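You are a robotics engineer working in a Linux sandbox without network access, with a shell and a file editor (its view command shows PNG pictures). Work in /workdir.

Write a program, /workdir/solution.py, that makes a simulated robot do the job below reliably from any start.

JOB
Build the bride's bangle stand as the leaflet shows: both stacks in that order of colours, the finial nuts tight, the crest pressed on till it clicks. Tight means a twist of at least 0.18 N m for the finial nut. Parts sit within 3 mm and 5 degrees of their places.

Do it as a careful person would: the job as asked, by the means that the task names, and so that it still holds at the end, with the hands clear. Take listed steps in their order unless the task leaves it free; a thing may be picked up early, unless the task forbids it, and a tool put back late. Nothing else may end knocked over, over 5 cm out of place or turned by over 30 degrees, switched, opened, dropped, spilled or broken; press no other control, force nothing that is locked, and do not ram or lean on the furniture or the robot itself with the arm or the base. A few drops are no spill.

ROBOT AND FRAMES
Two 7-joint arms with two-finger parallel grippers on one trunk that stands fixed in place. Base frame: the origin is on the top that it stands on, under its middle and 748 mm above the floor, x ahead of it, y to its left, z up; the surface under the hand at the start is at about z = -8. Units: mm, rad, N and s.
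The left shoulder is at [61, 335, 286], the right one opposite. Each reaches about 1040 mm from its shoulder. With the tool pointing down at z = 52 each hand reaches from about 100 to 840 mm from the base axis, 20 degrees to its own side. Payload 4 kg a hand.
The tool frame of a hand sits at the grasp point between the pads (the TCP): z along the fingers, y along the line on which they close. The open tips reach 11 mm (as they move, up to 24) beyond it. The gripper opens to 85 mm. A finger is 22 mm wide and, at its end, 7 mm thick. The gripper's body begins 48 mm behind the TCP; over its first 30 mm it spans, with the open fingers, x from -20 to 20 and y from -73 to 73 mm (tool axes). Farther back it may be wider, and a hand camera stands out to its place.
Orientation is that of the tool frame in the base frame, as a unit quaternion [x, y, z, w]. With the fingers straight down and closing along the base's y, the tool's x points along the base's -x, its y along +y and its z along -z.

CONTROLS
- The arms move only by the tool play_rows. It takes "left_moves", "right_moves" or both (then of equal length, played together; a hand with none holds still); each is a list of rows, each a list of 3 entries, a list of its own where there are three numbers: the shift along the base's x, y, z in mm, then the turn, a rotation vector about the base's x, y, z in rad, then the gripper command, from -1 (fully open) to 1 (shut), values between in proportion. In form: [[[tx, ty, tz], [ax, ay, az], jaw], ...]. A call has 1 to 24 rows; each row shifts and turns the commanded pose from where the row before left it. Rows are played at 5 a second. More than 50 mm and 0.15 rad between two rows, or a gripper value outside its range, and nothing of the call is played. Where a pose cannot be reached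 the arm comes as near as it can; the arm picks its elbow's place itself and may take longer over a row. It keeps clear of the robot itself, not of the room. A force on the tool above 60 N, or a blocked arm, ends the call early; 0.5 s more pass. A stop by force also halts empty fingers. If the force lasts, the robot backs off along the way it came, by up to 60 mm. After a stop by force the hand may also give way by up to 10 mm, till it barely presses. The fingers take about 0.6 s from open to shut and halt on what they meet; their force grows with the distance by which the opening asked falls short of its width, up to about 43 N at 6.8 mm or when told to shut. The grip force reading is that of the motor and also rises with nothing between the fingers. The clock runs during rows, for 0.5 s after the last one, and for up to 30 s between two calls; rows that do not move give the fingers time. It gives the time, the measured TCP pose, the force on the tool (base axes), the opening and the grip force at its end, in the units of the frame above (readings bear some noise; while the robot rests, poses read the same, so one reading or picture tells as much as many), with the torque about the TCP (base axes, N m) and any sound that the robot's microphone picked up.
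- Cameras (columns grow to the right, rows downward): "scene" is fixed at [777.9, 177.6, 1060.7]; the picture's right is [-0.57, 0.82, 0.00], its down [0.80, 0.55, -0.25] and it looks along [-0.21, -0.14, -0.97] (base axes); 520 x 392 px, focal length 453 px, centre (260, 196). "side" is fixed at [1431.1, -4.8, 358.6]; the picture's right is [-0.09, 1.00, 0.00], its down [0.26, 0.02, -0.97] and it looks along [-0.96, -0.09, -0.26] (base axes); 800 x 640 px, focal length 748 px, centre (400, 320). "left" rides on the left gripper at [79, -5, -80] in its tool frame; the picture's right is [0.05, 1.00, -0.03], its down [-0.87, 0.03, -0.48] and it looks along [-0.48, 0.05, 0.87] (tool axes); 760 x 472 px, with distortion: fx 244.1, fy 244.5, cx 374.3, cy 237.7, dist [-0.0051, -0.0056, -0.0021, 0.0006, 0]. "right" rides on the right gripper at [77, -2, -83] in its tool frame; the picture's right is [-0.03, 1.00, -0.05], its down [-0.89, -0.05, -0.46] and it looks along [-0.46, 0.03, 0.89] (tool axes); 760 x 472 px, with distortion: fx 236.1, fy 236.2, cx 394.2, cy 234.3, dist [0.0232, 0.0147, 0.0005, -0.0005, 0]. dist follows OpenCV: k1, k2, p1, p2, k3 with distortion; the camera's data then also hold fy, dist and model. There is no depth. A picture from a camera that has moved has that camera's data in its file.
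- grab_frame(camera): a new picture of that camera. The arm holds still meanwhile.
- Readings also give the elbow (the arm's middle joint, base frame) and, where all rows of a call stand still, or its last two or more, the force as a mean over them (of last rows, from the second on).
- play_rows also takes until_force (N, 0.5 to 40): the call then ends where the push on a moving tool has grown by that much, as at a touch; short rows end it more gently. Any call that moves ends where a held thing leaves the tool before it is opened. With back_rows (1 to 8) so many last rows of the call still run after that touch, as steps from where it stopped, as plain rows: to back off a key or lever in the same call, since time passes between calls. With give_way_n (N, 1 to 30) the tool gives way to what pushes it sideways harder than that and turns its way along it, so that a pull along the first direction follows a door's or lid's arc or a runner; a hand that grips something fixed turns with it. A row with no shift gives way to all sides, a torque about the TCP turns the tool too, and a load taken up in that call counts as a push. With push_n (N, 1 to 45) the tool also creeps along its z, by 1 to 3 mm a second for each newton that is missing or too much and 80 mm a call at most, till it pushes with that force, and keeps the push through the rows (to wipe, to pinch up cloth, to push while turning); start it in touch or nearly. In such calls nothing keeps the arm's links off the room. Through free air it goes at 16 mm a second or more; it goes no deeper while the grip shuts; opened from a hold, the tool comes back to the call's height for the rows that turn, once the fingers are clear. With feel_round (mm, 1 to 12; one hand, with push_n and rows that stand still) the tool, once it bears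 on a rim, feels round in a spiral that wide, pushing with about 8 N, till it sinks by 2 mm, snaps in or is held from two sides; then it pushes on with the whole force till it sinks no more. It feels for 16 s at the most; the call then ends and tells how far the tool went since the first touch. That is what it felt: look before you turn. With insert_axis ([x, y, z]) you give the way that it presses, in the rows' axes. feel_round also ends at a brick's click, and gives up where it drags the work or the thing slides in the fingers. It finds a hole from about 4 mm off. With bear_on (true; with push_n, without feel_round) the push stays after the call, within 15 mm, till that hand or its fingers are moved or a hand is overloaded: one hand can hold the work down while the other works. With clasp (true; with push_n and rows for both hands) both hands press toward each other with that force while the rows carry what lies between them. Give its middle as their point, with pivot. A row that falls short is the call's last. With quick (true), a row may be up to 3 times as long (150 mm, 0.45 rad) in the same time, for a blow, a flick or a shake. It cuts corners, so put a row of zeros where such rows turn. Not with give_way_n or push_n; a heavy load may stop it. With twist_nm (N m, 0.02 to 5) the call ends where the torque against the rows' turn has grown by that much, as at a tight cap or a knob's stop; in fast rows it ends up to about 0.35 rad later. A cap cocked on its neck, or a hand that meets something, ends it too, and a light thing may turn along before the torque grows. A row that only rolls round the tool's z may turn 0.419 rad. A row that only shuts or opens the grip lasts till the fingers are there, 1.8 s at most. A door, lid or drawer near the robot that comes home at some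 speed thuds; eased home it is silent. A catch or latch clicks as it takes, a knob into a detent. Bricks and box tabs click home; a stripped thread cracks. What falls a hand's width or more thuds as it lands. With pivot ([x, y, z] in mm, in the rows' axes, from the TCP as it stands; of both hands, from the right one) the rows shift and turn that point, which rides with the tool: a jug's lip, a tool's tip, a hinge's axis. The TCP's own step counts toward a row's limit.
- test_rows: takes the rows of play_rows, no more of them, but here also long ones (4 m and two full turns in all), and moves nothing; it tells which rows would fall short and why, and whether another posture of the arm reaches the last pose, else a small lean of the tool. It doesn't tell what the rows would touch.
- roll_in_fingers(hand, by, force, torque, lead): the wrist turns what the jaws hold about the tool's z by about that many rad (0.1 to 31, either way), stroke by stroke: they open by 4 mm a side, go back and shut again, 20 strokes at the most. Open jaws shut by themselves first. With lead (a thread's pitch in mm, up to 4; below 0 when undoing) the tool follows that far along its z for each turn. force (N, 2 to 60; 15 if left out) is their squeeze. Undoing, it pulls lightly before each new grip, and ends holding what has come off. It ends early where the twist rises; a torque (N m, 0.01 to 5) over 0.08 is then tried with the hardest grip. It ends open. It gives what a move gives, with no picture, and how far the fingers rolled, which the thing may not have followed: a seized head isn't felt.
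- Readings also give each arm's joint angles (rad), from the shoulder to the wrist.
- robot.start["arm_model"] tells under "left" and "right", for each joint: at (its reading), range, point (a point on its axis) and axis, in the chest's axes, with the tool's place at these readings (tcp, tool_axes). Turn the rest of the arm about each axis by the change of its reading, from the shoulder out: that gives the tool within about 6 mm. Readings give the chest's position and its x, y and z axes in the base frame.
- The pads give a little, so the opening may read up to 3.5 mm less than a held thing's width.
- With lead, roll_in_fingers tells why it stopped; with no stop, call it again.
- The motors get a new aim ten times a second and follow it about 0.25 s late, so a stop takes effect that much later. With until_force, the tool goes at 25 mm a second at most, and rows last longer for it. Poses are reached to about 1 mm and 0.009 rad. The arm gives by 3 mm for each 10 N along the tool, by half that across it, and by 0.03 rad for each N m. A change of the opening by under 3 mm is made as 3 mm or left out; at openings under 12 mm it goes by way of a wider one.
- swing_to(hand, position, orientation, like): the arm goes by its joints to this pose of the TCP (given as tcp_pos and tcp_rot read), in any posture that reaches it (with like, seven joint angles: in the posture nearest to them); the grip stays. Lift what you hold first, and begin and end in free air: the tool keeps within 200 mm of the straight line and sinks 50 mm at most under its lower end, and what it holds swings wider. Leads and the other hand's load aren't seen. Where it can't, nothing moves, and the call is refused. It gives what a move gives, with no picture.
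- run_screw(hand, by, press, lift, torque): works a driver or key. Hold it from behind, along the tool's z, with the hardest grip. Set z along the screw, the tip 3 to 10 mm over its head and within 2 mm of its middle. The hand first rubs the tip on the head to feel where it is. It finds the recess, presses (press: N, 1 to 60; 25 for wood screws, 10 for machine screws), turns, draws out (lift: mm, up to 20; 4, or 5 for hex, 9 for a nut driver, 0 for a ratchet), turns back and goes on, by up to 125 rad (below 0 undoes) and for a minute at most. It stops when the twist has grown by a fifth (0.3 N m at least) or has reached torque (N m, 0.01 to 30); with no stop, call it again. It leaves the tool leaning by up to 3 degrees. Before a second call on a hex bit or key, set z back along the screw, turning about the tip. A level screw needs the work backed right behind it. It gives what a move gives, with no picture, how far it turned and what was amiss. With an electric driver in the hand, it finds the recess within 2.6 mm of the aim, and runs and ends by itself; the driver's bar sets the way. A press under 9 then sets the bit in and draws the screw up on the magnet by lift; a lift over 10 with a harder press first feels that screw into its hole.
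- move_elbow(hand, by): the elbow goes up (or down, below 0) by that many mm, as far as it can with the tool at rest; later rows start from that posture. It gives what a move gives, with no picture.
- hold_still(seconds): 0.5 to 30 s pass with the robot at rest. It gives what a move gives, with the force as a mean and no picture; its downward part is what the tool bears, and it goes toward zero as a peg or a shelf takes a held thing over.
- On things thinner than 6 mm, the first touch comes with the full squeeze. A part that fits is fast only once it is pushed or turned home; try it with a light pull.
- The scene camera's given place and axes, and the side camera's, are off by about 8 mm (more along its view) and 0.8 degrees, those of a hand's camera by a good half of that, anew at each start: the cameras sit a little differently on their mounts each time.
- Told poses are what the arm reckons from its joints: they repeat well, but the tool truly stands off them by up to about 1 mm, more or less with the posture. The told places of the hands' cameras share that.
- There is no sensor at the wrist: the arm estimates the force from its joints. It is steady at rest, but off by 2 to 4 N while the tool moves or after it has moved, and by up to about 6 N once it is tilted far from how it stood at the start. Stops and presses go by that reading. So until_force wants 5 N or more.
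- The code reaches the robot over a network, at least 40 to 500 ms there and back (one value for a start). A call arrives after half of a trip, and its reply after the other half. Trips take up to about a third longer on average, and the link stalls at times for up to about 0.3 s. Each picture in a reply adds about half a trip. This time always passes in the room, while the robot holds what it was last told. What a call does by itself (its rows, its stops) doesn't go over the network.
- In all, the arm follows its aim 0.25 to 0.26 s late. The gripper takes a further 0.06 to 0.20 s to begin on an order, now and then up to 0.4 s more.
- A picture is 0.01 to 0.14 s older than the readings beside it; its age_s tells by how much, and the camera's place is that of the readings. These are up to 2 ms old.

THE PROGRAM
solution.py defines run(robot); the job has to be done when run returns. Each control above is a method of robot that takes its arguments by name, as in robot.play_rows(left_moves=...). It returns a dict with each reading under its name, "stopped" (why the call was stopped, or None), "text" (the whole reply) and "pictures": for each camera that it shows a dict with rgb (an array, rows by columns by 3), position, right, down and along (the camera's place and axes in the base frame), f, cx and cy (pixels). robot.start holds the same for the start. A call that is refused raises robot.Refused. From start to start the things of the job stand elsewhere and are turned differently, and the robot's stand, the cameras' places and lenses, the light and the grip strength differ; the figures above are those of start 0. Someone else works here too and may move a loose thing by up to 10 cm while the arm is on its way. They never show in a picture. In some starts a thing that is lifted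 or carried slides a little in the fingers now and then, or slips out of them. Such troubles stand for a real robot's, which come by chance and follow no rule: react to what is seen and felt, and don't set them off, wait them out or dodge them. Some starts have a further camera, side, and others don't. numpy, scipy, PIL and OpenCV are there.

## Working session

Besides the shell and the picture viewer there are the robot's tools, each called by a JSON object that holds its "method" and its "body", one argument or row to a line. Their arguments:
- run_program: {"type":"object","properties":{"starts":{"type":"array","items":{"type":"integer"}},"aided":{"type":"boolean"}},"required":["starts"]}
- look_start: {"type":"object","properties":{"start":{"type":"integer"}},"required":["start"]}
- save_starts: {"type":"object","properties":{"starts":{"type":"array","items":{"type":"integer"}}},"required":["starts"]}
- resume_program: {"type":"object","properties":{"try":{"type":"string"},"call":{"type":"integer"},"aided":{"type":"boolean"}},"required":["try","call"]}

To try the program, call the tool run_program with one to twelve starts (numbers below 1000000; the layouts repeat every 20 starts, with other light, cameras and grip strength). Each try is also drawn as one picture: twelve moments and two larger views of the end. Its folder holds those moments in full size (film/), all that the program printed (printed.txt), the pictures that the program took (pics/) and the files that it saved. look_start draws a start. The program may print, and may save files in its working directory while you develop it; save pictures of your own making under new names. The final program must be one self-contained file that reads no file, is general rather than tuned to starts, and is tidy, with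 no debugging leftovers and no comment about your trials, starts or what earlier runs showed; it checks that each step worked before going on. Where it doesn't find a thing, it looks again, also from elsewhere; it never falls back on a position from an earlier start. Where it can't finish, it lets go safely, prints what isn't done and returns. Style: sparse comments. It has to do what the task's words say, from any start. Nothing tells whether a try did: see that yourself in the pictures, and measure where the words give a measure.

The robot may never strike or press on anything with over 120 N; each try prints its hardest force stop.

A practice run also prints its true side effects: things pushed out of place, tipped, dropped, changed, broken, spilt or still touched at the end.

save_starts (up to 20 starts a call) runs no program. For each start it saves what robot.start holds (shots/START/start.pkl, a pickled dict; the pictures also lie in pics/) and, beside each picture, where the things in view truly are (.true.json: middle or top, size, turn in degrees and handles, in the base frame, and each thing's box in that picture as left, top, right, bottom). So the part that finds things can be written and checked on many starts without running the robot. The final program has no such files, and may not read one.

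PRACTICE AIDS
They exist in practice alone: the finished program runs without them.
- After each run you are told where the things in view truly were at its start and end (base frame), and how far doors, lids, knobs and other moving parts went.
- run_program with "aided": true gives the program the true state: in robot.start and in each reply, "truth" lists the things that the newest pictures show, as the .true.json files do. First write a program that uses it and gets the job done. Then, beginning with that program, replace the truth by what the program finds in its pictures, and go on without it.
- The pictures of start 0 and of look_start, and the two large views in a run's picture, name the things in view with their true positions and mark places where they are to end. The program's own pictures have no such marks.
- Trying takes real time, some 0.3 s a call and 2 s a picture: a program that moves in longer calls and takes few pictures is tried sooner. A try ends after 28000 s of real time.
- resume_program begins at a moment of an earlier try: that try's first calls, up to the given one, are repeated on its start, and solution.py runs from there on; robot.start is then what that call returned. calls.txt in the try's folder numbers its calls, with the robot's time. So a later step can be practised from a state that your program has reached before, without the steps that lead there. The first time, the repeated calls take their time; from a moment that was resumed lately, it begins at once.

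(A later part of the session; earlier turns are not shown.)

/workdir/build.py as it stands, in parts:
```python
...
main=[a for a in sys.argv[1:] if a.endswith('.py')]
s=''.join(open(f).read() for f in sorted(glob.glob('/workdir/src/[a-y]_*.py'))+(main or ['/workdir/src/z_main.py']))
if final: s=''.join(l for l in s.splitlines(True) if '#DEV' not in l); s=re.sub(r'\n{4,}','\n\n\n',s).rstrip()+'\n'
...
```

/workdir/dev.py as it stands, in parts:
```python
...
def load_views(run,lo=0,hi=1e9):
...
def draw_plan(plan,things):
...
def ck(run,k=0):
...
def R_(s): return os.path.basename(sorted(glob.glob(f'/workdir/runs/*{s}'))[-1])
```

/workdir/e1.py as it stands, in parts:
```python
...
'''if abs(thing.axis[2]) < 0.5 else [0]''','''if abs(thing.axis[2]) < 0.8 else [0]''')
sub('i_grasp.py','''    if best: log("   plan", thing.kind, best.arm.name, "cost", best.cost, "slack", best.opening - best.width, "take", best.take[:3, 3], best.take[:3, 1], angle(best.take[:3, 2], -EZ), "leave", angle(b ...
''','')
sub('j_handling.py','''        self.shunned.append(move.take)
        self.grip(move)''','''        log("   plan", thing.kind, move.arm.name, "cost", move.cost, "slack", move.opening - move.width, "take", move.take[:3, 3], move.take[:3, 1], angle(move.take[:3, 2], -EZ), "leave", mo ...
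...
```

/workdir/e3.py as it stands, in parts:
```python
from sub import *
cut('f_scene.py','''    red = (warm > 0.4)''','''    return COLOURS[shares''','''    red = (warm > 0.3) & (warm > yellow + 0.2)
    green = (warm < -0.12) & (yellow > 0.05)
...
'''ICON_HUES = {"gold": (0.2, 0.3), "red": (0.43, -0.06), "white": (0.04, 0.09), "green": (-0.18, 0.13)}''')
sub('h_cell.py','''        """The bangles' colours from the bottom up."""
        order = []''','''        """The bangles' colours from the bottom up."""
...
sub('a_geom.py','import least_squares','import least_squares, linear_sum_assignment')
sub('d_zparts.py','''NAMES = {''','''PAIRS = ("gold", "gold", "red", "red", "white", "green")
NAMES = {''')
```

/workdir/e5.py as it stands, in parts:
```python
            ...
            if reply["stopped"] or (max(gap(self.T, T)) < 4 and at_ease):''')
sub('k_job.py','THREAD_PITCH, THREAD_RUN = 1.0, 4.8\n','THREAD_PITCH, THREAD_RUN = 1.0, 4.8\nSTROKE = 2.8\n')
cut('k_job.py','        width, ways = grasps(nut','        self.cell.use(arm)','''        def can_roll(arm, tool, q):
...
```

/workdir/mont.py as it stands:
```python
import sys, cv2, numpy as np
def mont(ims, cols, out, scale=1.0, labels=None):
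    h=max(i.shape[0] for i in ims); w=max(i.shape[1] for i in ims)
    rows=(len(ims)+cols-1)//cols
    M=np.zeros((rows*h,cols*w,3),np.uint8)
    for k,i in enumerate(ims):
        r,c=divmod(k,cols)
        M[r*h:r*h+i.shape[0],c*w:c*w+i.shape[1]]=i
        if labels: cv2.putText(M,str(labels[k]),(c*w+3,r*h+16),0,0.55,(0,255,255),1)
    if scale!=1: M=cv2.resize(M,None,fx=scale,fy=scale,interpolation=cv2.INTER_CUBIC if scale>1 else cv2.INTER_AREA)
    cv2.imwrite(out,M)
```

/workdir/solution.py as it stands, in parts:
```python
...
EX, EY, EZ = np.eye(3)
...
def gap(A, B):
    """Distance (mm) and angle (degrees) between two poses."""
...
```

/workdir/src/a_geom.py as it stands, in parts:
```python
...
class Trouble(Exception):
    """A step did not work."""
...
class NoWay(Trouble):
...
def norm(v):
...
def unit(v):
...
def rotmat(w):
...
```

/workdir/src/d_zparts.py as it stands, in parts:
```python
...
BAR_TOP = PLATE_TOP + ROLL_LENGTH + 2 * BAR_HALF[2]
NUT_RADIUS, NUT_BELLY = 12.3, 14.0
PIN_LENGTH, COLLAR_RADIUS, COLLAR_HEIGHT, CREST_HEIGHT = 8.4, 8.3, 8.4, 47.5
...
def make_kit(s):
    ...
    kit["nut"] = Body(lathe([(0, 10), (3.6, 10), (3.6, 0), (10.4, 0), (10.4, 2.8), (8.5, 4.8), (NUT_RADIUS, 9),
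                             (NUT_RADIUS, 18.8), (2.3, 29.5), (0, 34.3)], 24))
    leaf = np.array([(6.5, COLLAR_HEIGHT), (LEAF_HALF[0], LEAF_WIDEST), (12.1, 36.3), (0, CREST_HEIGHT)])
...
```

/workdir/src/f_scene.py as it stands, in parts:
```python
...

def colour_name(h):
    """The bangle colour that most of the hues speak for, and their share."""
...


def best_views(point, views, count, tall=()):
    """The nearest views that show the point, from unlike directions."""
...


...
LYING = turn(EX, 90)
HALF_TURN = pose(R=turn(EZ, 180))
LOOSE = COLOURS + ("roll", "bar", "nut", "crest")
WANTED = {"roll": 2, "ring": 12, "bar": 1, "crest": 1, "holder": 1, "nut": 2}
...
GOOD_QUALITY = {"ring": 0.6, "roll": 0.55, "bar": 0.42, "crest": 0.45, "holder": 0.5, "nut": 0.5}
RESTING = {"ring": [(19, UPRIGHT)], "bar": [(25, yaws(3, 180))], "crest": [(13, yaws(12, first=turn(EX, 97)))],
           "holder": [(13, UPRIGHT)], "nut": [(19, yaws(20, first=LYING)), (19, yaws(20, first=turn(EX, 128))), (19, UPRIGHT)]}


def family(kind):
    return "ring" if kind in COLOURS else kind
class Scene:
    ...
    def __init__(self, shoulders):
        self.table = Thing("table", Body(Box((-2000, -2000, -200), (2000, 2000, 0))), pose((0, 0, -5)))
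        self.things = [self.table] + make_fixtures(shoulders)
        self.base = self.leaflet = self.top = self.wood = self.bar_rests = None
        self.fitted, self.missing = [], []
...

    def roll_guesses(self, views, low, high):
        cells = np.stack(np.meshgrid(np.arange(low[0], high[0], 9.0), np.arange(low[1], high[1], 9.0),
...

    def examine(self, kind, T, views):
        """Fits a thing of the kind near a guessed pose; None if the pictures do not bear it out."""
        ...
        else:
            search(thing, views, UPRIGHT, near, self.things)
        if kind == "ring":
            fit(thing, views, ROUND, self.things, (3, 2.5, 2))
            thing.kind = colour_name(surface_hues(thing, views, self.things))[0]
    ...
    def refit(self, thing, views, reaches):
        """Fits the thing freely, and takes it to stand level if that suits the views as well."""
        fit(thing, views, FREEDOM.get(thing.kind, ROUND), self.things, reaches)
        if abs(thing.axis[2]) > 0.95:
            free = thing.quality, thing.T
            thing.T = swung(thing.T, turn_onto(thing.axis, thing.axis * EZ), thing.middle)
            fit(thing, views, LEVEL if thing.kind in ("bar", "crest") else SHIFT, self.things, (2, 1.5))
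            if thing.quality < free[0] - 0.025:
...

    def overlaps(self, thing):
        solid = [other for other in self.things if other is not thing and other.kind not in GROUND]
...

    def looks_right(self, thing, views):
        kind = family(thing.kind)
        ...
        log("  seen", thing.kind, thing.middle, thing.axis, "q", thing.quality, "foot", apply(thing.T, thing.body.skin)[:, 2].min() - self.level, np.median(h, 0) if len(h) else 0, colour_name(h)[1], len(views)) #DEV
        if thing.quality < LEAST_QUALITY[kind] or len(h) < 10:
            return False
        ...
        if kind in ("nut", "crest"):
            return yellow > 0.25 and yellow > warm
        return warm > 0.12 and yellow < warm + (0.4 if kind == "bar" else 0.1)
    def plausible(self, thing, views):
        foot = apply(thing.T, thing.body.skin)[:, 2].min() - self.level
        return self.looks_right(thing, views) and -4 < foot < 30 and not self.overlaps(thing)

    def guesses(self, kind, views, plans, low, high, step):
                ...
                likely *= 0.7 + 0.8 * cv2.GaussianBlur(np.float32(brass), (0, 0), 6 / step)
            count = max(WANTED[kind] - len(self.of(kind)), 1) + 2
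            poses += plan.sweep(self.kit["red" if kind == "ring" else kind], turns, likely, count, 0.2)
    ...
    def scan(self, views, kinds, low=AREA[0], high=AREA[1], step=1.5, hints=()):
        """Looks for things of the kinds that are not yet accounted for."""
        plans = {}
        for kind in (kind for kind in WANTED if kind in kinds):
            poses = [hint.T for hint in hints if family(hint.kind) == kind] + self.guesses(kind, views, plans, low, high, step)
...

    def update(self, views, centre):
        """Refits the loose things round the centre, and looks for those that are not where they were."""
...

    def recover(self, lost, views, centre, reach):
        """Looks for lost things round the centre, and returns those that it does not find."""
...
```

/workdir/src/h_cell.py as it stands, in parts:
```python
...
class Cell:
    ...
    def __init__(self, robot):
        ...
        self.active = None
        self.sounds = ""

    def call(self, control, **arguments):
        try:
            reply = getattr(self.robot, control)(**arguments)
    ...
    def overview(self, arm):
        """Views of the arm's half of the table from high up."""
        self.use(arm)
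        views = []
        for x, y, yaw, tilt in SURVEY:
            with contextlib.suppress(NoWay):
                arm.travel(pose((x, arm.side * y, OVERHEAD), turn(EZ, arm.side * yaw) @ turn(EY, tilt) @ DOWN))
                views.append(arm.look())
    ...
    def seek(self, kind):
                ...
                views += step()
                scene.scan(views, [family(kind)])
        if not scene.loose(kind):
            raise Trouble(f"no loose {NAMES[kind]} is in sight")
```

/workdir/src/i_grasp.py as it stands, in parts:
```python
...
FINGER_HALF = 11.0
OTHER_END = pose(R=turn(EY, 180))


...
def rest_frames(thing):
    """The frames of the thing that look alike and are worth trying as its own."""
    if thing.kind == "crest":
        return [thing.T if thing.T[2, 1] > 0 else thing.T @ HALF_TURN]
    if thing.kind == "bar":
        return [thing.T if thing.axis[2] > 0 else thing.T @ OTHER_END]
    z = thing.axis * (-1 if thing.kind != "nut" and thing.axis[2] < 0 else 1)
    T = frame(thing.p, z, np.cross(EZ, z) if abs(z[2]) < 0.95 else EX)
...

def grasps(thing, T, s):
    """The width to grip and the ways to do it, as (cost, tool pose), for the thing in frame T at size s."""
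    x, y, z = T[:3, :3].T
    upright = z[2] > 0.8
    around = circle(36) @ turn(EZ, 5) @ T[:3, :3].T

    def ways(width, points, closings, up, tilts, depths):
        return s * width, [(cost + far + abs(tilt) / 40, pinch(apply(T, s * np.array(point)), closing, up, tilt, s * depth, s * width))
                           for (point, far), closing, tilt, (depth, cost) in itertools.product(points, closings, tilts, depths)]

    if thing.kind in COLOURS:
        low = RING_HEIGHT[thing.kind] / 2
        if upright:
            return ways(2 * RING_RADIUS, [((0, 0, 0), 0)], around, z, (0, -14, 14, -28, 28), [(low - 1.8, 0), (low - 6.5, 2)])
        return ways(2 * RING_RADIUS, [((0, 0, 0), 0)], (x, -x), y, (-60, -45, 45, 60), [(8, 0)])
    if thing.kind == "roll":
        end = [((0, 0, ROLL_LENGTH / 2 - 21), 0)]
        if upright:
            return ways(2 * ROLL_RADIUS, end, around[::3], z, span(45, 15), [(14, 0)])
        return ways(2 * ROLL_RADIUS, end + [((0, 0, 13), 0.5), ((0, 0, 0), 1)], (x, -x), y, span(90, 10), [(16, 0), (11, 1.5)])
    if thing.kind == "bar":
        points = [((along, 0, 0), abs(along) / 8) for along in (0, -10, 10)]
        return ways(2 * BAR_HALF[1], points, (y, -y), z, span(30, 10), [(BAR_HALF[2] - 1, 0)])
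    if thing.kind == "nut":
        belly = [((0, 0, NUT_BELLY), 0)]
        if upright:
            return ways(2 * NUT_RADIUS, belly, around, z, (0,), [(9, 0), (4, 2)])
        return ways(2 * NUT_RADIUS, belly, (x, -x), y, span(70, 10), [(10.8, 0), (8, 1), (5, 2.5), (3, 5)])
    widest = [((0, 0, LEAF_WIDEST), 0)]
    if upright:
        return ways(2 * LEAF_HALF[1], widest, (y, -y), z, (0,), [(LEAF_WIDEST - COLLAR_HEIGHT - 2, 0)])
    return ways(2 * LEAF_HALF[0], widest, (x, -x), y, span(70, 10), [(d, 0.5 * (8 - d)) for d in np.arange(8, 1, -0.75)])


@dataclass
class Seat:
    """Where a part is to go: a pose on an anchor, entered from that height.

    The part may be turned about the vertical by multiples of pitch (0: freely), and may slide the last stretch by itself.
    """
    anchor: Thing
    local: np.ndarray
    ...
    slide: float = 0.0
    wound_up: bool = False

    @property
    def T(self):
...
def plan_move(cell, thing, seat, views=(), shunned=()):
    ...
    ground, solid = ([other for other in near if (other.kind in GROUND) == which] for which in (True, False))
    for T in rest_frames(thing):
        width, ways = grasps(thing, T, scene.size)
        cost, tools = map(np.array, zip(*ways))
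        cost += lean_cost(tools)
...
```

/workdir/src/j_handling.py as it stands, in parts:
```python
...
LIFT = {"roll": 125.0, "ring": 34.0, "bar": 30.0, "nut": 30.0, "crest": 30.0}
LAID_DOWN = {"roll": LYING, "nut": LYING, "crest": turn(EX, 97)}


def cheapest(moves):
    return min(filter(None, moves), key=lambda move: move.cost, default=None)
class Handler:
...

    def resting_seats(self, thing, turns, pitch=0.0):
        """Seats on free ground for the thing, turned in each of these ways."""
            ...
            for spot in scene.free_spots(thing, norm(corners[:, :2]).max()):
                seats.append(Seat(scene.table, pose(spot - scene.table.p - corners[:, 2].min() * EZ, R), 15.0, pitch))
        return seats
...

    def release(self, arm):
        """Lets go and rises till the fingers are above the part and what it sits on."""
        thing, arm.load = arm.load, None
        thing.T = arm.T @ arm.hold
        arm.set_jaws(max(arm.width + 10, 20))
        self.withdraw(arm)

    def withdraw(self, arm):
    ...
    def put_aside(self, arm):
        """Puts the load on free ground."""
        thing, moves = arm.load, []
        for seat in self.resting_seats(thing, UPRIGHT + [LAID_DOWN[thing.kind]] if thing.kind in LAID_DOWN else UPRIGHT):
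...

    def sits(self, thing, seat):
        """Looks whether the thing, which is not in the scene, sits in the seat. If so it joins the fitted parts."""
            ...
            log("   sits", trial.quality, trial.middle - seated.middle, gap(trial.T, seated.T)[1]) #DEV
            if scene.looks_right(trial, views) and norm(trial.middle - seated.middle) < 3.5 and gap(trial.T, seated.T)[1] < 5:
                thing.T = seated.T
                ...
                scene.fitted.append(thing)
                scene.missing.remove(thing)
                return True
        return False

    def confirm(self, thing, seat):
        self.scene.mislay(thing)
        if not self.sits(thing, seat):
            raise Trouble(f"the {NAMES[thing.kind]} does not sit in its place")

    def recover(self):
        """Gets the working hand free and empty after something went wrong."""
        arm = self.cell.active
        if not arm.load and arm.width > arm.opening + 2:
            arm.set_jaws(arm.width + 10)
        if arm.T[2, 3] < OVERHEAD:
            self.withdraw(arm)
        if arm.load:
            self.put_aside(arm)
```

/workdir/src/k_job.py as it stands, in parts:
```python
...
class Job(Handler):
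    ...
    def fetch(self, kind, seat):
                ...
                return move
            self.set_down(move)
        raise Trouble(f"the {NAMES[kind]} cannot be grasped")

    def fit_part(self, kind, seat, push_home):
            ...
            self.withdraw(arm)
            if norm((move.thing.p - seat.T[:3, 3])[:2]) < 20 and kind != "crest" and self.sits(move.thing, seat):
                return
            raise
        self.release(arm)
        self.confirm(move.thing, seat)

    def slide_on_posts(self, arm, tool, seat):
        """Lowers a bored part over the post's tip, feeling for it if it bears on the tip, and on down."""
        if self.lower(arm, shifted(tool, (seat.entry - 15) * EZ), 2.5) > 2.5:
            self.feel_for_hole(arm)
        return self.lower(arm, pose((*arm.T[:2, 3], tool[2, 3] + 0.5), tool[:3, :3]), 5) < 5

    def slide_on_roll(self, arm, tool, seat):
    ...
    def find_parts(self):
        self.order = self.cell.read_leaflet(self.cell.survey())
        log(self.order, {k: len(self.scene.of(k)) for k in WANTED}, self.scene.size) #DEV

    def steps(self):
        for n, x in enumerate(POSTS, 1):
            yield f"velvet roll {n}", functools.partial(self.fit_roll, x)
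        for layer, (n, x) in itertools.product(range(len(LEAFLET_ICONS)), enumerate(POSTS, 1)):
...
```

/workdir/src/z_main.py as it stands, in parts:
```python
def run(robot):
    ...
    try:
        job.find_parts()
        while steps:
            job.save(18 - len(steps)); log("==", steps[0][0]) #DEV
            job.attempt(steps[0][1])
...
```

```bash
cd /workdir && cat > e6.py <<'E'
from sub import *
cut('f_scene.py','def colour_name(h):','def best_views','''def bangle_colours(h):
    """For each bangle colour, which hues are of it."""
    warm, yellow = h[..., 0], h[..., 1]
    red = (warm > 0.3) & (warm > yellow + 0.2)
    green = (warm < -0.12) & (yellow > 0.05)
    gold = (yellow > 0.2) & (warm > 0.05) & ~red
    return {"gold": gold, "red": red, "white": ~(red | green | gold) & (h[..., 2] > 4.6), "green": green}


def colour_name(h):
    """The bangle colour that most of the hues speak for, and their share."""
    shares = np.sum(list(bangle_colours(h).values()), 1) * [1, 1, 0.7, 1] / max(len(h), 1)
    return COLOURS[shares.argmax()], shares.max()


def blob_middles(cells, solid, least, count):
    """The middles of the largest clumps of solid cells."""
    labels, _ = ndimage.label(solid, np.ones((3, 3, 3)))
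    sizes = np.bincount(labels.ravel())[1:]
    return [cells[labels == k + 1].mean(0) for k in np.argsort(-sizes)[:count] if sizes[k] > least]


''')
sub('f_scene.py','''RESTING = {"ring": [(19, UPRIGHT)], "bar": [(25, yaws(3, 180))], "crest": [(13, yaws(12, first=turn(EX, 97)))],
           "holder": [(13, UPRIGHT)], "nut": [(19, yaws(20, first=LYING)), (19, yaws(20, first=turn(EX, 128))), (19, UPRIGHT)]}''',
'''RESTING = {"ring": [(19, UPRIGHT)],
           "bar": [(25, yaws(3, 180)), (14, yaws(3, 180)), (30, yaws(3, 180, LYING))],
           "crest": [(13, yaws(12, first=turn(EX, 97))), (6, yaws(12, first=turn(EX, 97)))],
           "holder": [(16, UPRIGHT)],
           "nut": [(19, yaws(20, first=LYING)), (19, yaws(20, first=turn(EX, 128))), (19, UPRIGHT)]}''')
cut('f_scene.py','    def roll_guesses','    def examine','''    def cells(self, low, high, top, step):
        return np.stack(np.meshgrid(np.arange(low[0], high[0], step), np.arange(low[1], high[1], step),
                                    self.level + np.arange(step, top, step), indexing="ij"), -1)

    def roll_guesses(self, views, low, high):
        cells = self.cells(low, high, 125, 9.0)
        votes, count = 0.0, 0.0
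        for view in views:
            velvet = is_velvet(hues(cv2.blur(view.rgb, (3, 3)), view.cast)).astype(np.float32)
            velvet, seen = view.sample(view.project(cells.reshape(len(cells), -1, 3)), velvet)
            weight = seen / norm(cells.reshape(len(cells), -1, 3) - view.eye) ** 4
            votes, count = votes + np.stack([velvet * weight, velvet * seen]), count + weight
        solid = ((votes[0] > 0.62 * count) & (votes[1] > 1.5)).reshape(cells.shape[:3])
        for roll in self.of("roll"):
            solid[solid] = roll.distance(cells[solid]) > 10
        return [pose(middle) for middle in blob_middles(cells, solid, 30, 4)]

    def stray_bangles(self, colour, views, low, high):
        """Rough poses, however tilted, at which the views show a bangle's colour that nothing known accounts for."""
        def support(points):
            flat, total = points.reshape(len(points), -1, 3), 0.0
            for view, mask in zip(views, masks):
                votes, seen = view.sample(view.project(flat), mask)
                total = total + votes * (seen * np.minimum(260 / norm(flat - view.eye), 1) ** 4)[..., None]
            return (total[..., 0] / (total[..., 1] + 0.6)).reshape(points.shape[:-1])

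        masks, poses = [], []
        for view in views:
            h, clear = hues(cv2.blur(view.rgb, (2, 2)), view.cast), view.open.copy()
            for thing in self.of("leaflet", "robot", "base", *WANTED):
                for solid in thing.body.solids:
                    view.blot(clear, apply(thing.T, solid.corners()))
            own = view.open.copy()
            for thing in self.of("leaflet", "robot", colour, *(("nut", "crest") if colour == "gold" else ())):
                for solid in thing.body.solids:
                    view.blot(own, apply(thing.T, solid.corners()))
            odd = (norm(from_felt(h) - self.wood) > 0.13) & (norm(from_felt(h)) > 0.12) & ~is_velvet(h)
            shown = bangle_colours(h)[colour] & odd & (cv2.erode(own, np.ones((5, 5))) > 0)
            masks.append(np.float32(np.dstack([shown, shown | (clear > 0)])))
        cells = self.cells(low, high, 135, 6.0)
        density = ndimage.gaussian_filter(np.maximum(support(cells) - 0.5, 0), 2.5)
        band = np.concatenate([circle(18) * (RING_RADIUS - 2) + z * EZ for z in (-4, 4)]) * self.size
        turns = UPRIGHT + [R for tilt in range(15, 91, 15) for R in yaws(12, first=turn(EX, tilt))]
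        for middle in blob_middles(cells, density > max(0.5 * density.max(), 0.004), 5, 3):
            offsets = grid(*[span(57, 3)] * 3).reshape(39, 39, 39, 3)
            volume, shifts = support(middle + offsets), grid(*[span(8, 1)] * 3).astype(int)
            scores = [volume[tuple((shifts[:, None] + np.round(band @ R.T / 3).astype(int) + 19).T)].mean(0) for R in turns]
            k, j = np.unravel_index(np.argmax(scores), np.shape(scores))
            log("   stray", colour, middle + 3 * shifts[j], turns[k][:, 2], np.max(scores), density.max()) #DEV
            if np.max(scores) > 0.3:
                poses.append(pose(middle + 3 * shifts[j], turns[k]))
        return poses

''')
sub('f_scene.py','''        else:
            search(thing, views, UPRIGHT, near, self.things)
        if kind == "ring":''','''        elif kind == "bar":
            search(thing, views, [turn(np.cross(EZ, thing.T[:3, 0]), a) for a in span(8, 4)], near, self.things)
        else:
            tips = span(0.12, 0.12) if abs(thing.axis[2]) < 0.99 else [0]
            search(thing, views, [rotmat(thing.T[:3, :3] @ w) for w in grid(tips, tips, [0])], near, self.things)
        if kind == "ring":''',
'''        fit(thing, views, FREEDOM.get(thing.kind, ROUND), self.things, reaches)
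        if abs''','''        fit(thing, views, FREEDOM.get(thing.kind, ROUND), self.things, reaches)
        if thing.kind == "bar" and self.shows_other_face(thing, views):
            thing.T = thing.T @ OTHER_END
            fit(thing, views, FREE, self.things, reaches)
        if abs''',
'''    def overlaps(self, thing):''','''    def shows_other_face(self, bar, views):
        """Whether the bar's gilt flowers are on the other face than its pose says."""
        flowers = np.concatenate([circle(8) * r + x * EX for x in (-POST_OFFSET / 2, POST_OFFSET / 2) for r in (3, 5, 6.5)])
        plain, doubt = grid([-39, -11, 11, 39], span(7, 1.75), [0]), 0.0
        for view in views:
            facing = unit(view.eye - bar.p) @ bar.axis
            face = bar.T @ pose(np.sign(facing) * self.size * BAR_HALF[2] * EZ)
            (gilt, seen), (wood, shown) = (view.sample(view.project(apply(face, self.size * spots))[None]) for spots in (flowers, plain))
            if abs(facing) > 0.15 and min(seen.mean(), shown.mean()) > 0.4:
                doubt += facing * (0.16 - (hues(gilt[seen]).mean(0) - hues(wood[shown]).mean(0))[1:].sum())
        return doubt > 0

    def overlaps(self, thing):''',
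'HALF_TURN = pose(R=turn(EZ, 180))\n','HALF_TURN, OTHER_END = pose(R=turn(EZ, 180)), pose(R=turn(EY, 180))\n',
'def looks_right(self, thing, views):','def looks_right(self, thing, views, strictness=1.0):',
'if thing.quality < LEAST_QUALITY[kind] or','if thing.quality < strictness * LEAST_QUALITY[kind] or',
'return yellow > 0.25 and yellow > warm','return yellow > 0.17 and yellow > warm - 0.08',
'''        return self.looks_right(thing, views) and -4 < foot < 30 and not self.overlaps(thing)''',
'''        borne = foot < 30 or clearance(apply(thing.T, thing.body.skin)[None], 0.0, self.fitted)[0] < 4
        return self.looks_right(thing, views) and foot > -4 and borne and not self.overlaps(thing)''',
'count = max(WANTED[kind] - len(self.of(kind)), 1) + 2','count = max(WANTED[kind] - len(self.of(kind)), 1) + (4 if kind == "crest" else 2)')
cut('f_scene.py','        plans = {}\n','    def update','''        def adopt(kind, poses):
            found = [thing for thing in (self.examine(kind, T, views) for T in poses) if thing]
            for thing in sorted(found, key=lambda thing: -thing.quality):
                if (len(self.of(kind)) < WANTED[kind] or thing.quality > GOOD_QUALITY[kind]) and not self.overlaps(thing):
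                    self.things.append(thing)

        plans = {}
        for kind in (kind for kind in WANTED if kind in kinds):
            adopt(kind, [hint.T for hint in hints if family(hint.kind) == kind] + self.guesses(kind, views, plans, low, high, step))
        for colour in COLOURS if "ring" in kinds else ():
            if len(self.of(colour)) < 2 * PAIRS.count(colour):
                adopt("ring", self.stray_bangles(colour, views, np.maximum(low, self.top.min(0)), np.minimum(high, self.top.max(0))))

''')
sub('i_grasp.py','OTHER_END = pose(R=turn(EY, 180))\n','',
'''    if thing.kind == "crest":
        return [thing.T if thing.T[2, 1] > 0 else thing.T @ HALF_TURN]
    if thing.kind == "bar":
        return [thing.T if thing.axis[2] > 0 else thing.T @ OTHER_END]
''','''    if thing.kind in ("crest", "bar"):
        return [thing.T if thing.T[2, 1] > 0 else thing.T @ HALF_TURN]
''')
cut('i_grasp.py','def grasps(thing, T, s):','@dataclass\nclass Seat','''def grasps(thing, T, s):
    """The widths to grip, each with the ways to do it as (cost, tool pose), for the thing in frame T at size s."""
    x, y, z = T[:3, :3].T
    upright = z[2] > 0.8
    around = circle(36) @ turn(EZ, 5) @ T[:3, :3].T

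    def ways(width, points, closings, up, tilts, depths):
        return s * width, [(cost + far + abs(tilt) / 40, pinch(apply(T, s * np.array(point)), closing, up, tilt, s * depth, s * width))
                           for (point, far), closing, tilt, (depth, cost) in itertools.product(points, closings, tilts, depths)]

    if thing.kind in COLOURS:
        low, middle = RING_HEIGHT[thing.kind] / 2, [((0, 0, 0), 0)]
        if upright:
            return [ways(2 * RING_RADIUS, middle, around, z, span(28, 14), [(low - 1.8, 0), (low - 6.5, 2)])]
        return [ways(2 * RING_RADIUS, middle, (x, -x), y, span(105, 15), [(10, 0)])]
    if thing.kind == "roll":
        end = [((0, 0, ROLL_LENGTH / 2 - 21), 0)]
        if upright:
            return [ways(2 * ROLL_RADIUS, end, around[::3], z, span(45, 15), [(14, 0)])]
        return [ways(2 * ROLL_RADIUS, end + [((0, 0, 13), 0.5), ((0, 0, 0), 1)], (x, -x), y, span(90, 10), [(16, 0), (11, 1.5), (4, 5)])]
    if thing.kind == "bar":
        points = [((along, 0, 0), abs(along) / 8) for along in (0, -10, 10, -30, 30)]
        if abs(y[2]) > 0.7:
            return [ways(2 * BAR_HALF[2], points, (z, -z), y, span(30, 15), [(0, 0)])]
        return [ways(2 * BAR_HALF[1], points, (y, -y), z * np.sign(z[2]), span(30, 10) if upright else span(50, 25), [(BAR_HALF[2] - 1, 0)])]
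    if thing.kind == "nut":
        belly = [((0, 0, NUT_BELLY), 0)]
        if upright:
            return [ways(2 * NUT_RADIUS, belly, around, z, (0,), [(9, 0), (4, 2)])]
        return [ways(2 * NUT_RADIUS, belly, (x, -x), y, span(70, 10), [(10.8, 0), (8, 1), (5, 2.5), (3, 5)]),
                ways(NUT_HEIGHT - 1, [((0, 0, NUT_HEIGHT / 2), 5)], (z, -z), y, span(30, 15), [(8, 0), (4, 2)])]
    widest = [((0, 0, LEAF_WIDEST), 0)]
    if upright:
        return [ways(2 * LEAF_HALF[1], widest, (y, -y), z, (0,), [(LEAF_WIDEST - COLLAR_HEIGHT - 2, 0)])]
    level = unit(np.cross(EZ, z))
    return [ways(2 * LEAF_HALF[0], widest, (x, -x), y, span(70, 10), [(d, 0.5 * (8 - d)) for d in np.arange(8, 1, -0.75)]),
            ways(2 * COLLAR_RADIUS, [((0, 0, -2.5), 2)], (level, -level), np.cross(z, level), (0,), [(6, 0), (3, 2)])]


''')
sub('i_grasp.py','''    The part may be turned about the vertical by multiples of pitch (0: freely), and may slide the last stretch by itself.
''','''    The part may be turned about the vertical by multiples of pitch (0: freely), and may slide the last stretch by itself.
    Where it topples, it is left leaning so that it falls flat.
''','    wound_up: bool = False\n','    wound_up: bool = False\n    topples: bool = False\n',
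'''    for T in rest_frames(thing):
        width, ways = grasps(thing, T, scene.size)
''','''    for T, width, ways in ((T, *grasp) for T in rest_frames(thing) for grasp in grasps(thing, T, scene.size)):
''')
sub('d_zparts.py','NUT_RADIUS, NUT_BELLY = 12.3, 14.0','NUT_RADIUS, NUT_BELLY, NUT_HEIGHT = 12.3, 14.0, 34.3','(0, 34.3)]','(0, NUT_HEIGHT)]')
sub('j_handling.py','''"crest": turn(EX, 97)}
''','''"crest": turn(EX, 97)}
LEANING = {"ring": [turn(EX, 25), turn(EX, 55)], "bar": [turn(EX, 55), turn(EY, 62)], "roll": [turn(EX, 65)],
           "nut": [turn(EX, 115)], "crest": [turn(EX, 70), turn(EX, 125)]}
''','def resting_seats(self, thing, turns, pitch=0.0):','def resting_seats(self, thing, turns, **options):','R), 15.0, pitch))','R), 15.0, **options))',
'''    def release(self, arm):
        """Lets go and rises till the fingers are above the part and what it sits on."""
        thing, arm.load = arm.load, None
        thing.T = arm.T @ arm.hold
        arm.set_jaws(max(arm.width + 10, 20))
        self.withdraw(arm)
''','''    def release(self, arm, topples=False):
        """Lets go and rises till the fingers are above the part and what it sits on."""
        thing, arm.load = arm.load, None
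        thing.T = arm.T @ arm.hold
        arm.set_jaws(max(arm.width + 10, 20))
        if topples:
            self.scene.mislay(thing)
            arm.travel(arm.T @ pose(-1.2 * thing.reach * EZ))
        self.withdraw(arm)
''','''            self.feel_for_hole(arm)
        self.release(arm)
''','''            self.feel_for_hole(arm)
        self.release(arm, move.seat.topples)
''')
cut('j_handling.py','        thing, moves = arm.load, []','    def sits','''        thing = arm.load
        for turns, topples in ((UPRIGHT + [LAID_DOWN.get(thing.kind, np.eye(3))], False), (LEANING[family(thing.kind)], True)):
            moves = []
            for seat in self.resting_seats(thing, turns[thing.kind == "crest":], topples=topples):
                cost, tools, q = landings(arm, seat, arm.hold, arm.width, self.cell.obstacles())
                k = np.argmin(cost + 0.2 * norm((q - arm.q) * JOINT_EFFORT))
                if np.isfinite(cost[k]):
                    moves.append(replace(self.move, cost=cost[k], seat=seat, leave=tools[k], leave_posture=q[k]))
            if moves:
                return self.set_down(cheapest(moves))
        raise NoWay(f"there is no place to put the {NAMES[thing.kind]} down")

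    def rearrange(self, thing, seats):
        """A move after which the thing is easier to take to one of the seats: of itself, else of a neighbour."""
        def attitude(thing):
            return LAID_DOWN.get(thing.kind, np.eye(3)) if thing.kind == "crest" or abs(thing.axis[2]) < 0.8 else np.eye(3)

        here, options = thing.T, []
        for rest in self.resting_seats(thing, yaws(60, first=attitude(thing)), pitch=360):
            thing.T = rest.T
            onward = self.plan(thing, seats[:2])
            thing.T = here
            if onward:
                options.append((onward.cost, rest))
        for _, rest in sorted(options, key=lambda option: option[0])[:8]:
            if move := self.plan(thing, [rest]):
                return move
        for R in LEANING[family(thing.kind)]:
            if move := self.plan(thing, self.resting_seats(thing, [R], topples=True)):
                return move
        neighbours = [other for other in self.scene.loose(*LOOSE) if other is not thing
                      and norm(other.middle - thing.middle) < other.reach + thing.reach + 20]
        return cheapest(self.plan(other, self.resting_seats(other, [attitude(other)])) for other in neighbours)

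''')
sub('j_handling.py','def sits(self, thing, seat):','def sits(self, thing, seat, strictness=1.0):',
'if scene.looks_right(trial, views) and norm(trial.middle - seated.middle) < 3.5 and gap(trial.T, seated.T)[1] < 5:',
'''in_place = norm(trial.middle - seated.middle) < 3.5 and gap(trial.T, seated.T)[1] < 5
            if scene.looks_right(trial, views, strictness) and in_place:''',
'                scene.missing.remove(thing)\n','                scene.missing = [other for other in scene.missing if other is not thing]\n')
cut('j_handling.py','    def confirm','    def recover','''    def confirm(self, thing, seat):
        """Makes sure that a part which left the fingers at its seat sits there."""
        cell, scene = self.cell, self.scene
        if thing in scene.things:
            scene.mislay(thing)
        if self.sits(thing, seat):
            return
        known = len(scene.of(thing.kind))
        cell.track_base(cell.observe(scene.base.p + 60 * EZ, 220, 3, spread=(20, 50)), cell.active)
        if self.sits(thing, seat):
            return
        cell.seek_missing()
        if len(scene.of(thing.kind)) > known or not self.sits(thing, seat, 0.5):
            raise Trouble(f"the {NAMES[thing.kind]} does not sit in its place")

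''')
sub('k_job.py','''            if norm((move.thing.p - seat.T[:3, 3])[:2]) < 20 and kind != "crest" and self.sits(move.thing, seat):
                return
            raise
        self.release(arm)
''','''            if norm((move.thing.p - seat.T[:3, 3])[:2]) > 45 or kind == "crest":
                raise
        else:
            self.release(arm)
''','''            self.set_down(move)
        raise''','''            self.set_down(move)
            self.cell.seek_missing()
        raise''',
'''        if self.lower(arm, shifted(tool, (seat.entry - 15) * EZ), 2.5) > 2.5:
            self.feel_for_hole(arm)''','''        if self.lower(arm, shifted(tool, max(seat.entry - 25, 5) * EZ), 2.5) > 2.5:
            self.feel_for_hole(arm)''',
'''        self.order = self.cell.read''','''        self.scene.forget()
        self.order = self.cell.read''',
'''    def steps(self):
''','''    def steps(self):
        yield "finding the parts", self.find_parts
''')
sub('z_main.py','        job.find_parts()\n','','job.save(18 - len(steps));','len(steps) < 19 and job.save(18 - len(steps));')
sub('f_scene.py','''        self.table = Thing("table", Body(Box((-2000, -2000, -200), (2000, 2000, 0))), pose((0, 0, -5)))
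        self.things = [self.table] + make_fixtures(shoulders)
''','''        self.fixtures = make_fixtures(shoulders)
        self.forget()

    def forget(self):
        self.table = Thing("table", Body(Box((-2000, -2000, -200), (2000, 2000, 0))), pose((0, 0, -5)))
        self.things = [self.table] + self.fixtures
''')
sub('h_cell.py','''        self.sounds = ""

    def call''','''        self.sounds = ""
        self.overviews = 0

    def call''','''        """Views of the arm's half of the table from high up."""
        self.use(arm)
        views = []
''','''        """Views of the arm's half of the table from high up, from other places each time."""
        self.use(arm)
        views, again = [], self.overviews // 2
        self.overviews += 1
        aside = turn(EZ, 137 * again) @ EX * 40 * (again > 0)
''','arm.travel(pose((x, arm.side * y, OVERHEAD), turn','arm.travel(pose(aside + (x, arm.side * y, OVERHEAD), turn',
'''                scene.scan(views, [family(kind)])
''','''                doubtful = scene.loose(family(kind))
                scene.things = [thing for thing in scene.things if thing not in doubtful]
                scene.scan(views, [family(kind)], hints=doubtful)
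''')
E
python3 e6.py && python3 build.py && cat > t20.py <<'E'
from dev import *
run=R_('start47'); S,d=ck(run,14); V=list(load_views(run,466,477).values())
bar=S.of('bar')[0]; S.mislay(bar); t=time.time(); print(S.recover([bar],V,np.array([456,152,6.]),260),time.time()-t)
for r in ('41','45','46','49','40'):
    run=R_('start'+r); S,d=ck(run,0); V=list(load_views(run,0,d['call']).values()); print(r)
    S.things=[t for t in S.things if t.kind not in('crest','nut','holder')]; t=time.time(); S.scan(V,['crest','holder']); print([(t.kind,t.middle,round(t.quality,2)) for t in S.of('crest','holder')],time.time()-t)
E
python3 t20.py | grep -v "seen holder" | cut -c1-150
```

```text
2718 lines
[0 0s 1r]   seen bar [451.25 211.12  10.07] [ 0.  0. -1.] q 0.12 foot 9.19 [ 0.   -0.08  4.39] 0.1 4
[0 0s 1r]   seen bar [476.39 170.56   9.05] [-0.12  0.04 -0.99] q 0.34 foot 5.7 [ 0.09 -0.04  4.34] 0.07 4
[0 0s 1r]   seen bar [390.54 141.42  25.9 ] [ 0. -0. -1.] q 0.23 foot 25.03 [0.08 0.39 5.01] 0.64 3
[0 0s 1r]   seen bar [481.98 184.94   8.89] [-0.12  0.03 -0.99] q 0.32 foot 5.53 [ 0.07 -0.04  4.36] 0.05 4
[0 0s 2r]   seen bar [478.51 175.98   8.88] [-0.11  0.03 -0.99] q 0.36 foot 5.74 [ 0.11 -0.03  4.36] 0.06 4
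[0 0s 2r]   seen bar [389.08 207.9    6.18] [-0.37  0.06 -0.93] q 0.39 foot 0.38 [0.1  0.45 5.19] 0.98 4
[0 0s 2r]   seen bar [483.86 189.64   8.87] [-0.12  0.03 -0.99] q 0.31 foot 5.46 [ 0.09 -0.04  4.37] 0.06 4
[0 0s 2r]   seen bar [473.89 174.15  19.19] [ 0.93 -0.37  0.01] q 0.67 foot 9.52 [0.31 0.2  4.42] 0.5 4
[0 0s 2r]   seen bar [500.71  47.99  19.89] [-0.17 -0.98  0.08] q 0.4 foot 9.76 [0.1  0.46 5.18] 0.99 3
[0 0s 2r]   seen bar [387.87 146.39  17.4 ] [-0.99  0.17  0.  ] q 0.45 foot 7.39 [0.15 0.4  4.6 ] 0.95 4
[] 1.6776764392852783
41
[0 0s 5r]   seen crest [ 427.35 -296.     12.9 ] [-0.87  0.24 -0.42] q 0.32 foot 9.28 [ 0.01 -0.07  4.37] 0.28 4
[0 0s 5r]   seen crest [ 478.05 -126.96   11.07] [ 0.99 -0.11  0.1 ] q 0.29 foot 8.9 [0.07 0.06 4.51] 0.42 4
[0 0s 5r]   seen crest [618.73 470.04   1.62] [ 0.94 -0.31  0.11] q 0.19 foot -1.47 [0.17 0.46 4.33] 1.0 2
[0 0s 5r]   seen crest [577.26 467.94  -2.91] [-0.89 -0.43  0.17] q 0.25 foot -7.21 [0.19 0.47 4.45] 1.0 2
[0 0s 5r]   seen crest [ 486.23 -132.61    0.25] [-0.71  0.7   0.11] q 0.34 foot -2.69 [ 0.01 -0.04  4.38] 0.29 4
[0 0s 6r]   seen crest [617.11 476.4   -8.03] [ 0.85 -0.52  0.1 ] q 0.19 foot -10.95 [0.13 0.46 4.66] 1.0 2
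[0 0s 6r]   seen crest [ 427.65 -297.7     9.65] [-0.9   0.28 -0.33] q 0.3 foot 8.71 [ 0.   -0.07  4.38] 0.26 4
[0 0s 6r]   seen crest [ 475.59 -124.15    1.8 ] [ 0.99 -0.03  0.13] q 0.26 foot -1.4 [ 0.03 -0.02  4.47] 0.35 4
[0 0s 6r]   seen crest [577.4  468.03  -3.33] [-0.89 -0.43  0.17] q 0.25 foot -7.62 [0.19 0.48 4.45] 1.0 2
[0 0s 6r]   seen crest [605.23 469.02   5.06] [ 0.94 -0.32 -0.08] q 0.23 foot 5.48 [0.16 0.47 4.51] 1.0 2
[('holder', array([ 426.21, -211.79,    5.37]), np.float64(0.73))] 4.822256088256836
45
[0 0s 10r]   seen crest [442.04 -50.99   3.59] [ 0.87  0.34 -0.37] q 0.26 foot 3.2 [ 0.03 -0.06  4.59] 0.21 4
[0 0s 11r]   seen crest [ 478.61 -152.79    6.41] [-0.98 -0.12 -0.15] q 0.23 foot 8.36 [ 0.01 -0.08  4.45] 0.19 4
[0 0s 11r]   seen crest [672.6  509.15   1.3 ] [ 0.69 -0.72 -0.1 ] q 0.36 foot 2.54 [0.31 0.16 4.58] 0.3 4
[0 0s 11r]   seen crest [678.05 494.29   7.2 ] [-0.83  0.52  0.18] q 0.38 foot 2.84 [0.28 0.34 4.61] 0.73 4
[0 0s 11r]   seen crest [803.66 407.88   5.86] [ 0.38  0.86 -0.35] q 0.18 foot 5.54 [0.03 0.21 5.03] 0.51 4
[0 0s 11r]   seen crest [441.91 -48.05  -4.2 ] [ 0.92 -0.07 -0.39] q 0.26 foot -5.46 [0.11 0.06 4.6 ] 0.31 4
[0 0s 11r]   seen crest [ 479.97 -148.05   -2.62] [-0.99 -0.08 -0.14] q 0.25 foot -1.81 [ 0.01 -0.08  4.48] 0.14 4
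[0 0s 11r]   seen crest [ 388.79 -175.2    -3.17] [-0.32  0.93 -0.18] q 0.42 foot -1.63 [0.29 0.36 4.57] 0.74 4
[0 0s 11r]   seen crest [681.14 498.4    2.09] [-0.81  0.57  0.11] q 0.39 foot -1.05 [0.28 0.25 4.66] 0.55 4
[0 0s 12r]   seen crest [673.65 510.28  -0.72] [ 0.68 -0.73 -0.05] q 0.37 foot -0.18 [0.31 0.16 4.56] 0.31 4
[('crest', array([ 388.79, -175.2 ,   -3.17]), np.float64(0.42)), ('holder', array([ 429.36, -127.63,    1.14]), np.float64(0.63))] 4.937451124191284
46
[0 0s 16r]   seen crest [ 645.27 -278.1     2.73] [0.27 0.96 0.06] q 0.4 foot 1.8 [-0.02 -0.07  4.65] 0.39 2
[0 0s 16r]   seen crest [ 575.26 -206.85   -0.88] [0.2  0.98 0.04] q 0.37 foot -1.15 [-0.02 -0.08  4.54] 0.18 4
[0 0s 16r]   seen crest [ 522.08 -264.51   -5.18] [-0.84 -0.53  0.11] q 0.48 foot -6.65 [0.27 0.23 4.5 ] 0.53 4
[0 0s 16r]   seen crest [ 649.19 -266.14    2.82] [-0.49 -0.86  0.13] q 0.37 foot 1.02 [-0.04 -0.09  4.66] 0.44 2
[0 0s 16r]   seen crest [225.92 239.37  -8.67] [-0.95  0.29  0.12] q 0.28 foot -9.93 [-0.02 -0.08  4.39] 0.02 4
[0 0s 16r]   seen crest [ 645.29 -278.21    2.45] [0.27 0.96 0.06] q 0.4 foot 1.6 [-0.02 -0.07  4.65] 0.39 2
[0 0s 17r]   seen crest [ 580.18 -202.68    6.15] [-0.52  0.84  0.12] q 0.35 foot 4.16 [0.16 0.1  4.39] 0.28 4
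[0 0s 17r]   seen crest [ 521.91 -264.67   -5.39] [-0.84 -0.53  0.11] q 0.48 foot -6.85 [0.27 0.23 4.49] 0.53 4
[0 0s 17r]   seen crest [ 649.88 -265.94    0.26] [-0.45 -0.87  0.2 ] q 0.35 foot -3.05 [-0.03 -0.09  4.66] 0.43 4
[0 0s 17r]   seen crest [594.18 -82.59  -1.32] [-0.97 -0.19  0.14] q 0.32 foot -2.92 [0.01 0.09 4.56] 0.21 4
[('holder', array([ 595.85, -225.  ,    6.96]), np.float64(0.68))] 4.766097545623779
49
[0 0s 21r]   seen crest [192.6  -12.75  -0.05] [-0.47 -0.87 -0.14] q 0.63 foot 0.34 [0.2  0.36 4.89] 0.76 4
[0 0s 21r]   seen crest [187.77 -25.58  -0.9 ] [0.24 0.97 0.03] q 0.46 foot -4.04 [0.19 0.19 4.86] 0.42 4
[0 0s 21r]   seen crest [265.92  34.63  -0.17] [ 0.94 -0.33  0.12] q 0.37 foot -5.47 [0.18 0.05 4.96] 0.39 4
[0 0s 21r]   seen crest [ 151.11 -101.25    8.25] [ 0.19 -0.91 -0.36] q 0.29 foot 4.53 [0.21 0.05 4.8 ] 0.38 4
[0 0s 22r]   seen crest [ 715.97 -391.3    -1.78] [-0.93  0.33  0.17] q 0.16 foot -7.86 [0.02 0.3  5.24] 0.64 4
[0 0s 22r]   seen crest [192.6  -12.75  -0.07] [-0.47 -0.87 -0.14] q 0.64 foot 0.35 [0.2  0.36 4.88] 0.77 4
[0 0s 22r]   seen crest [187.8  -25.69  -0.77] [0.24 0.97 0.02] q 0.47 foot -3.82 [0.19 0.19 4.87] 0.42 4
[0 0s 22r]   seen crest [269.01  33.6    3.01] [ 0.92 -0.36  0.15] q 0.38 foot -2.77 [0.2  0.07 4.94] 0.39 4
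[0 0s 22r]   seen crest [ 151.62 -101.54    8.67] [ 0.18 -0.91 -0.38] q 0.29 foot 4.52 [0.2  0.05 4.8 ] 0.38 4
[0 0s 22r]   seen crest [195.17 -18.14   4.51] [-0.72 -0.6  -0.35] q 0.4 foot 1.34 [0.21 0.26 4.83] 0.49 4
[('crest', array([192.6 , -12.75,  -0.07]), np.float64(0.64)), ('holder', array([204.29, -84.87,   8.73]), np.float64(0.7))] 4.830765008926392
40
[0 0s 26r]   seen crest [ 640.92 -323.33   -4.09] [0.26 0.96 0.06] q 0.43 foot -4.9 [0.14 0.35 4.58] 0.54 4
[0 0s 26r]   seen crest [ 588.68 -314.36    3.81] [ 0.59 -0.76 -0.28] q 0.57 foot 5.64 [0.29 0.52 4.45] 0.9 4
[0 0s 27r]   seen crest [ 505.02 -180.38    0.15] [ 0.8   0.44 -0.41] q 0.38 foot 0.07 [0.14 0.07 4.9 ] 0.46 4
[0 0s 27r]   seen crest [ 599.26 -322.55   -1.65] [-0.94  0.35 -0.02] q 0.36 foot -0.5 [0.15 0.2  4.9 ] 0.48 4
[0 0s 27r]   seen crest [ 861.61 -484.8    -5.91] [ 0.93  0.08 -0.36] q 0.24 foot -4.72 [0.07 0.23 4.96] 0.51 4
[0 0s 27r]   seen crest [ 641.   -322.49   -3.06] [0.22 0.97 0.09] q 0.44 foot -4.34 [0.16 0.4  4.58] 0.58 4
[0 0s 27r]   seen crest [ 505.11 -180.51    0.47] [ 0.79  0.45 -0.43] q 0.38 foot -0.21 [0.14 0.07 4.9 ] 0.46 4
[0 0s 27r]   seen crest [ 588.67 -314.35    3.79] [ 0.59 -0.76 -0.28] q 0.57 foot 5.65 [0.29 0.52 4.45] 0.9 4
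[0 0s 27r]   seen crest [ 516.43 -172.74   -0.88] [-0.68 -0.69  0.26] q 0.35 foot -5.02 [0.13 0.06 4.94] 0.51 4
[0 0s 28r]   seen crest [146.81 239.04  -1.  ] [-0.73  0.54 -0.41] q 0.32 foot -1.61 [0.17 0.25 3.93] 0.64 2
[('crest', array([ 588.68, -314.36,    3.81]), np.float64(0.57)), ('holder', array([ 600.26, -269.11,    7.75]), np.float64(0.75))] 4.92933464050293
```

```bash
cd /workdir && cat > t20.py <<'E'
from dev import *
ims=[]
for r,p in (('41',(345,-253,8)),('46',(522,-264,8))):
    run=R_('start'+r); S,d=ck(run,0); V=list(load_views(run,0,d['call']).values()); p=np.array(p,float)
    P=Plan(V,S.level+13,p[:2]-150,p[:2]+150,1.5,S.screens()); ims.append(cv2.resize(draw_plan(P,S.things),(260,260)))
    ims+=[facing(v,p,65,2) for v in best_views(p,V,4,S.screens())]
mont(ims,5,'v/a.png')
E
python3 t20.py; grep -h "seen bar" runs/01[23]*/log.txt | awk '{gsub(/[][]/," "); for(i=1;i<=NF;i++) if($i=="q") if($(i+1)>0.5) print $(i+4), $(i+5)}' | sort | tr '\n' ';'; python3 lg.py start41 91 2000 | grep -E "seen crest" | cut -c1-120 | head -8
```

```text
0.16 0.14;0.24 0.15;0.24 0.21;0.25 0.19;0.25 0.3;0.26 0.3;0.27 0.21;0.27 0.23;0.27 0.26;0.27 0.28;0.27 0.29;0.28 0.28;0.28 0.34;0.28 0.38;0.29 0.17;0.29 0.21;0.29 0.27;0.29 0.29;0.29 0.3;0.29 0.32;0.3 0.28;0.3 0.32;0.31 0.23;0.31 0.25;0.32 0.29;0.33 0.2;0.34 0.21;0.34 0.29;0.34 0.32;0.38 0.21;0.38 0.38;0.41 0.28;0.43 0.25;675 seen crest [350.68 -242.09 4.86] [0.04 -0.99 -0.12] q 0.42 foot 6.49 [0.4 0.64 4.47] 0.84 3
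   seen crest [343.43 -239.24 -0.04] [0.15 -0.98 -0.16] q 0.62 foot 2.35 [0.35 0.63 4.55] 0.83 3
   seen crest [343.59 -253.1 -1.93] [0.2 0.96 0.21] q 0.38 foot -6.66 [0.1 0.36 5.] 0.44 2
681 seen crest [342.92 -240.07 -1.23] [0.14 -0.98 -0.14] q 0.62 foot 0.67 [0.27 0.56 4.56] 0.79 2
   seen crest [427.15 -212. 31.68] [0. -0. 1.] q 0.65 foot 10.07 [0.35 0.51 4.54] 0.71 2
   seen crest [445.76 13.69 140.42] [0.02 0. 1.] q 0.53 foot 118.85 [0.41 0.5 4.15] 0.72 1
```

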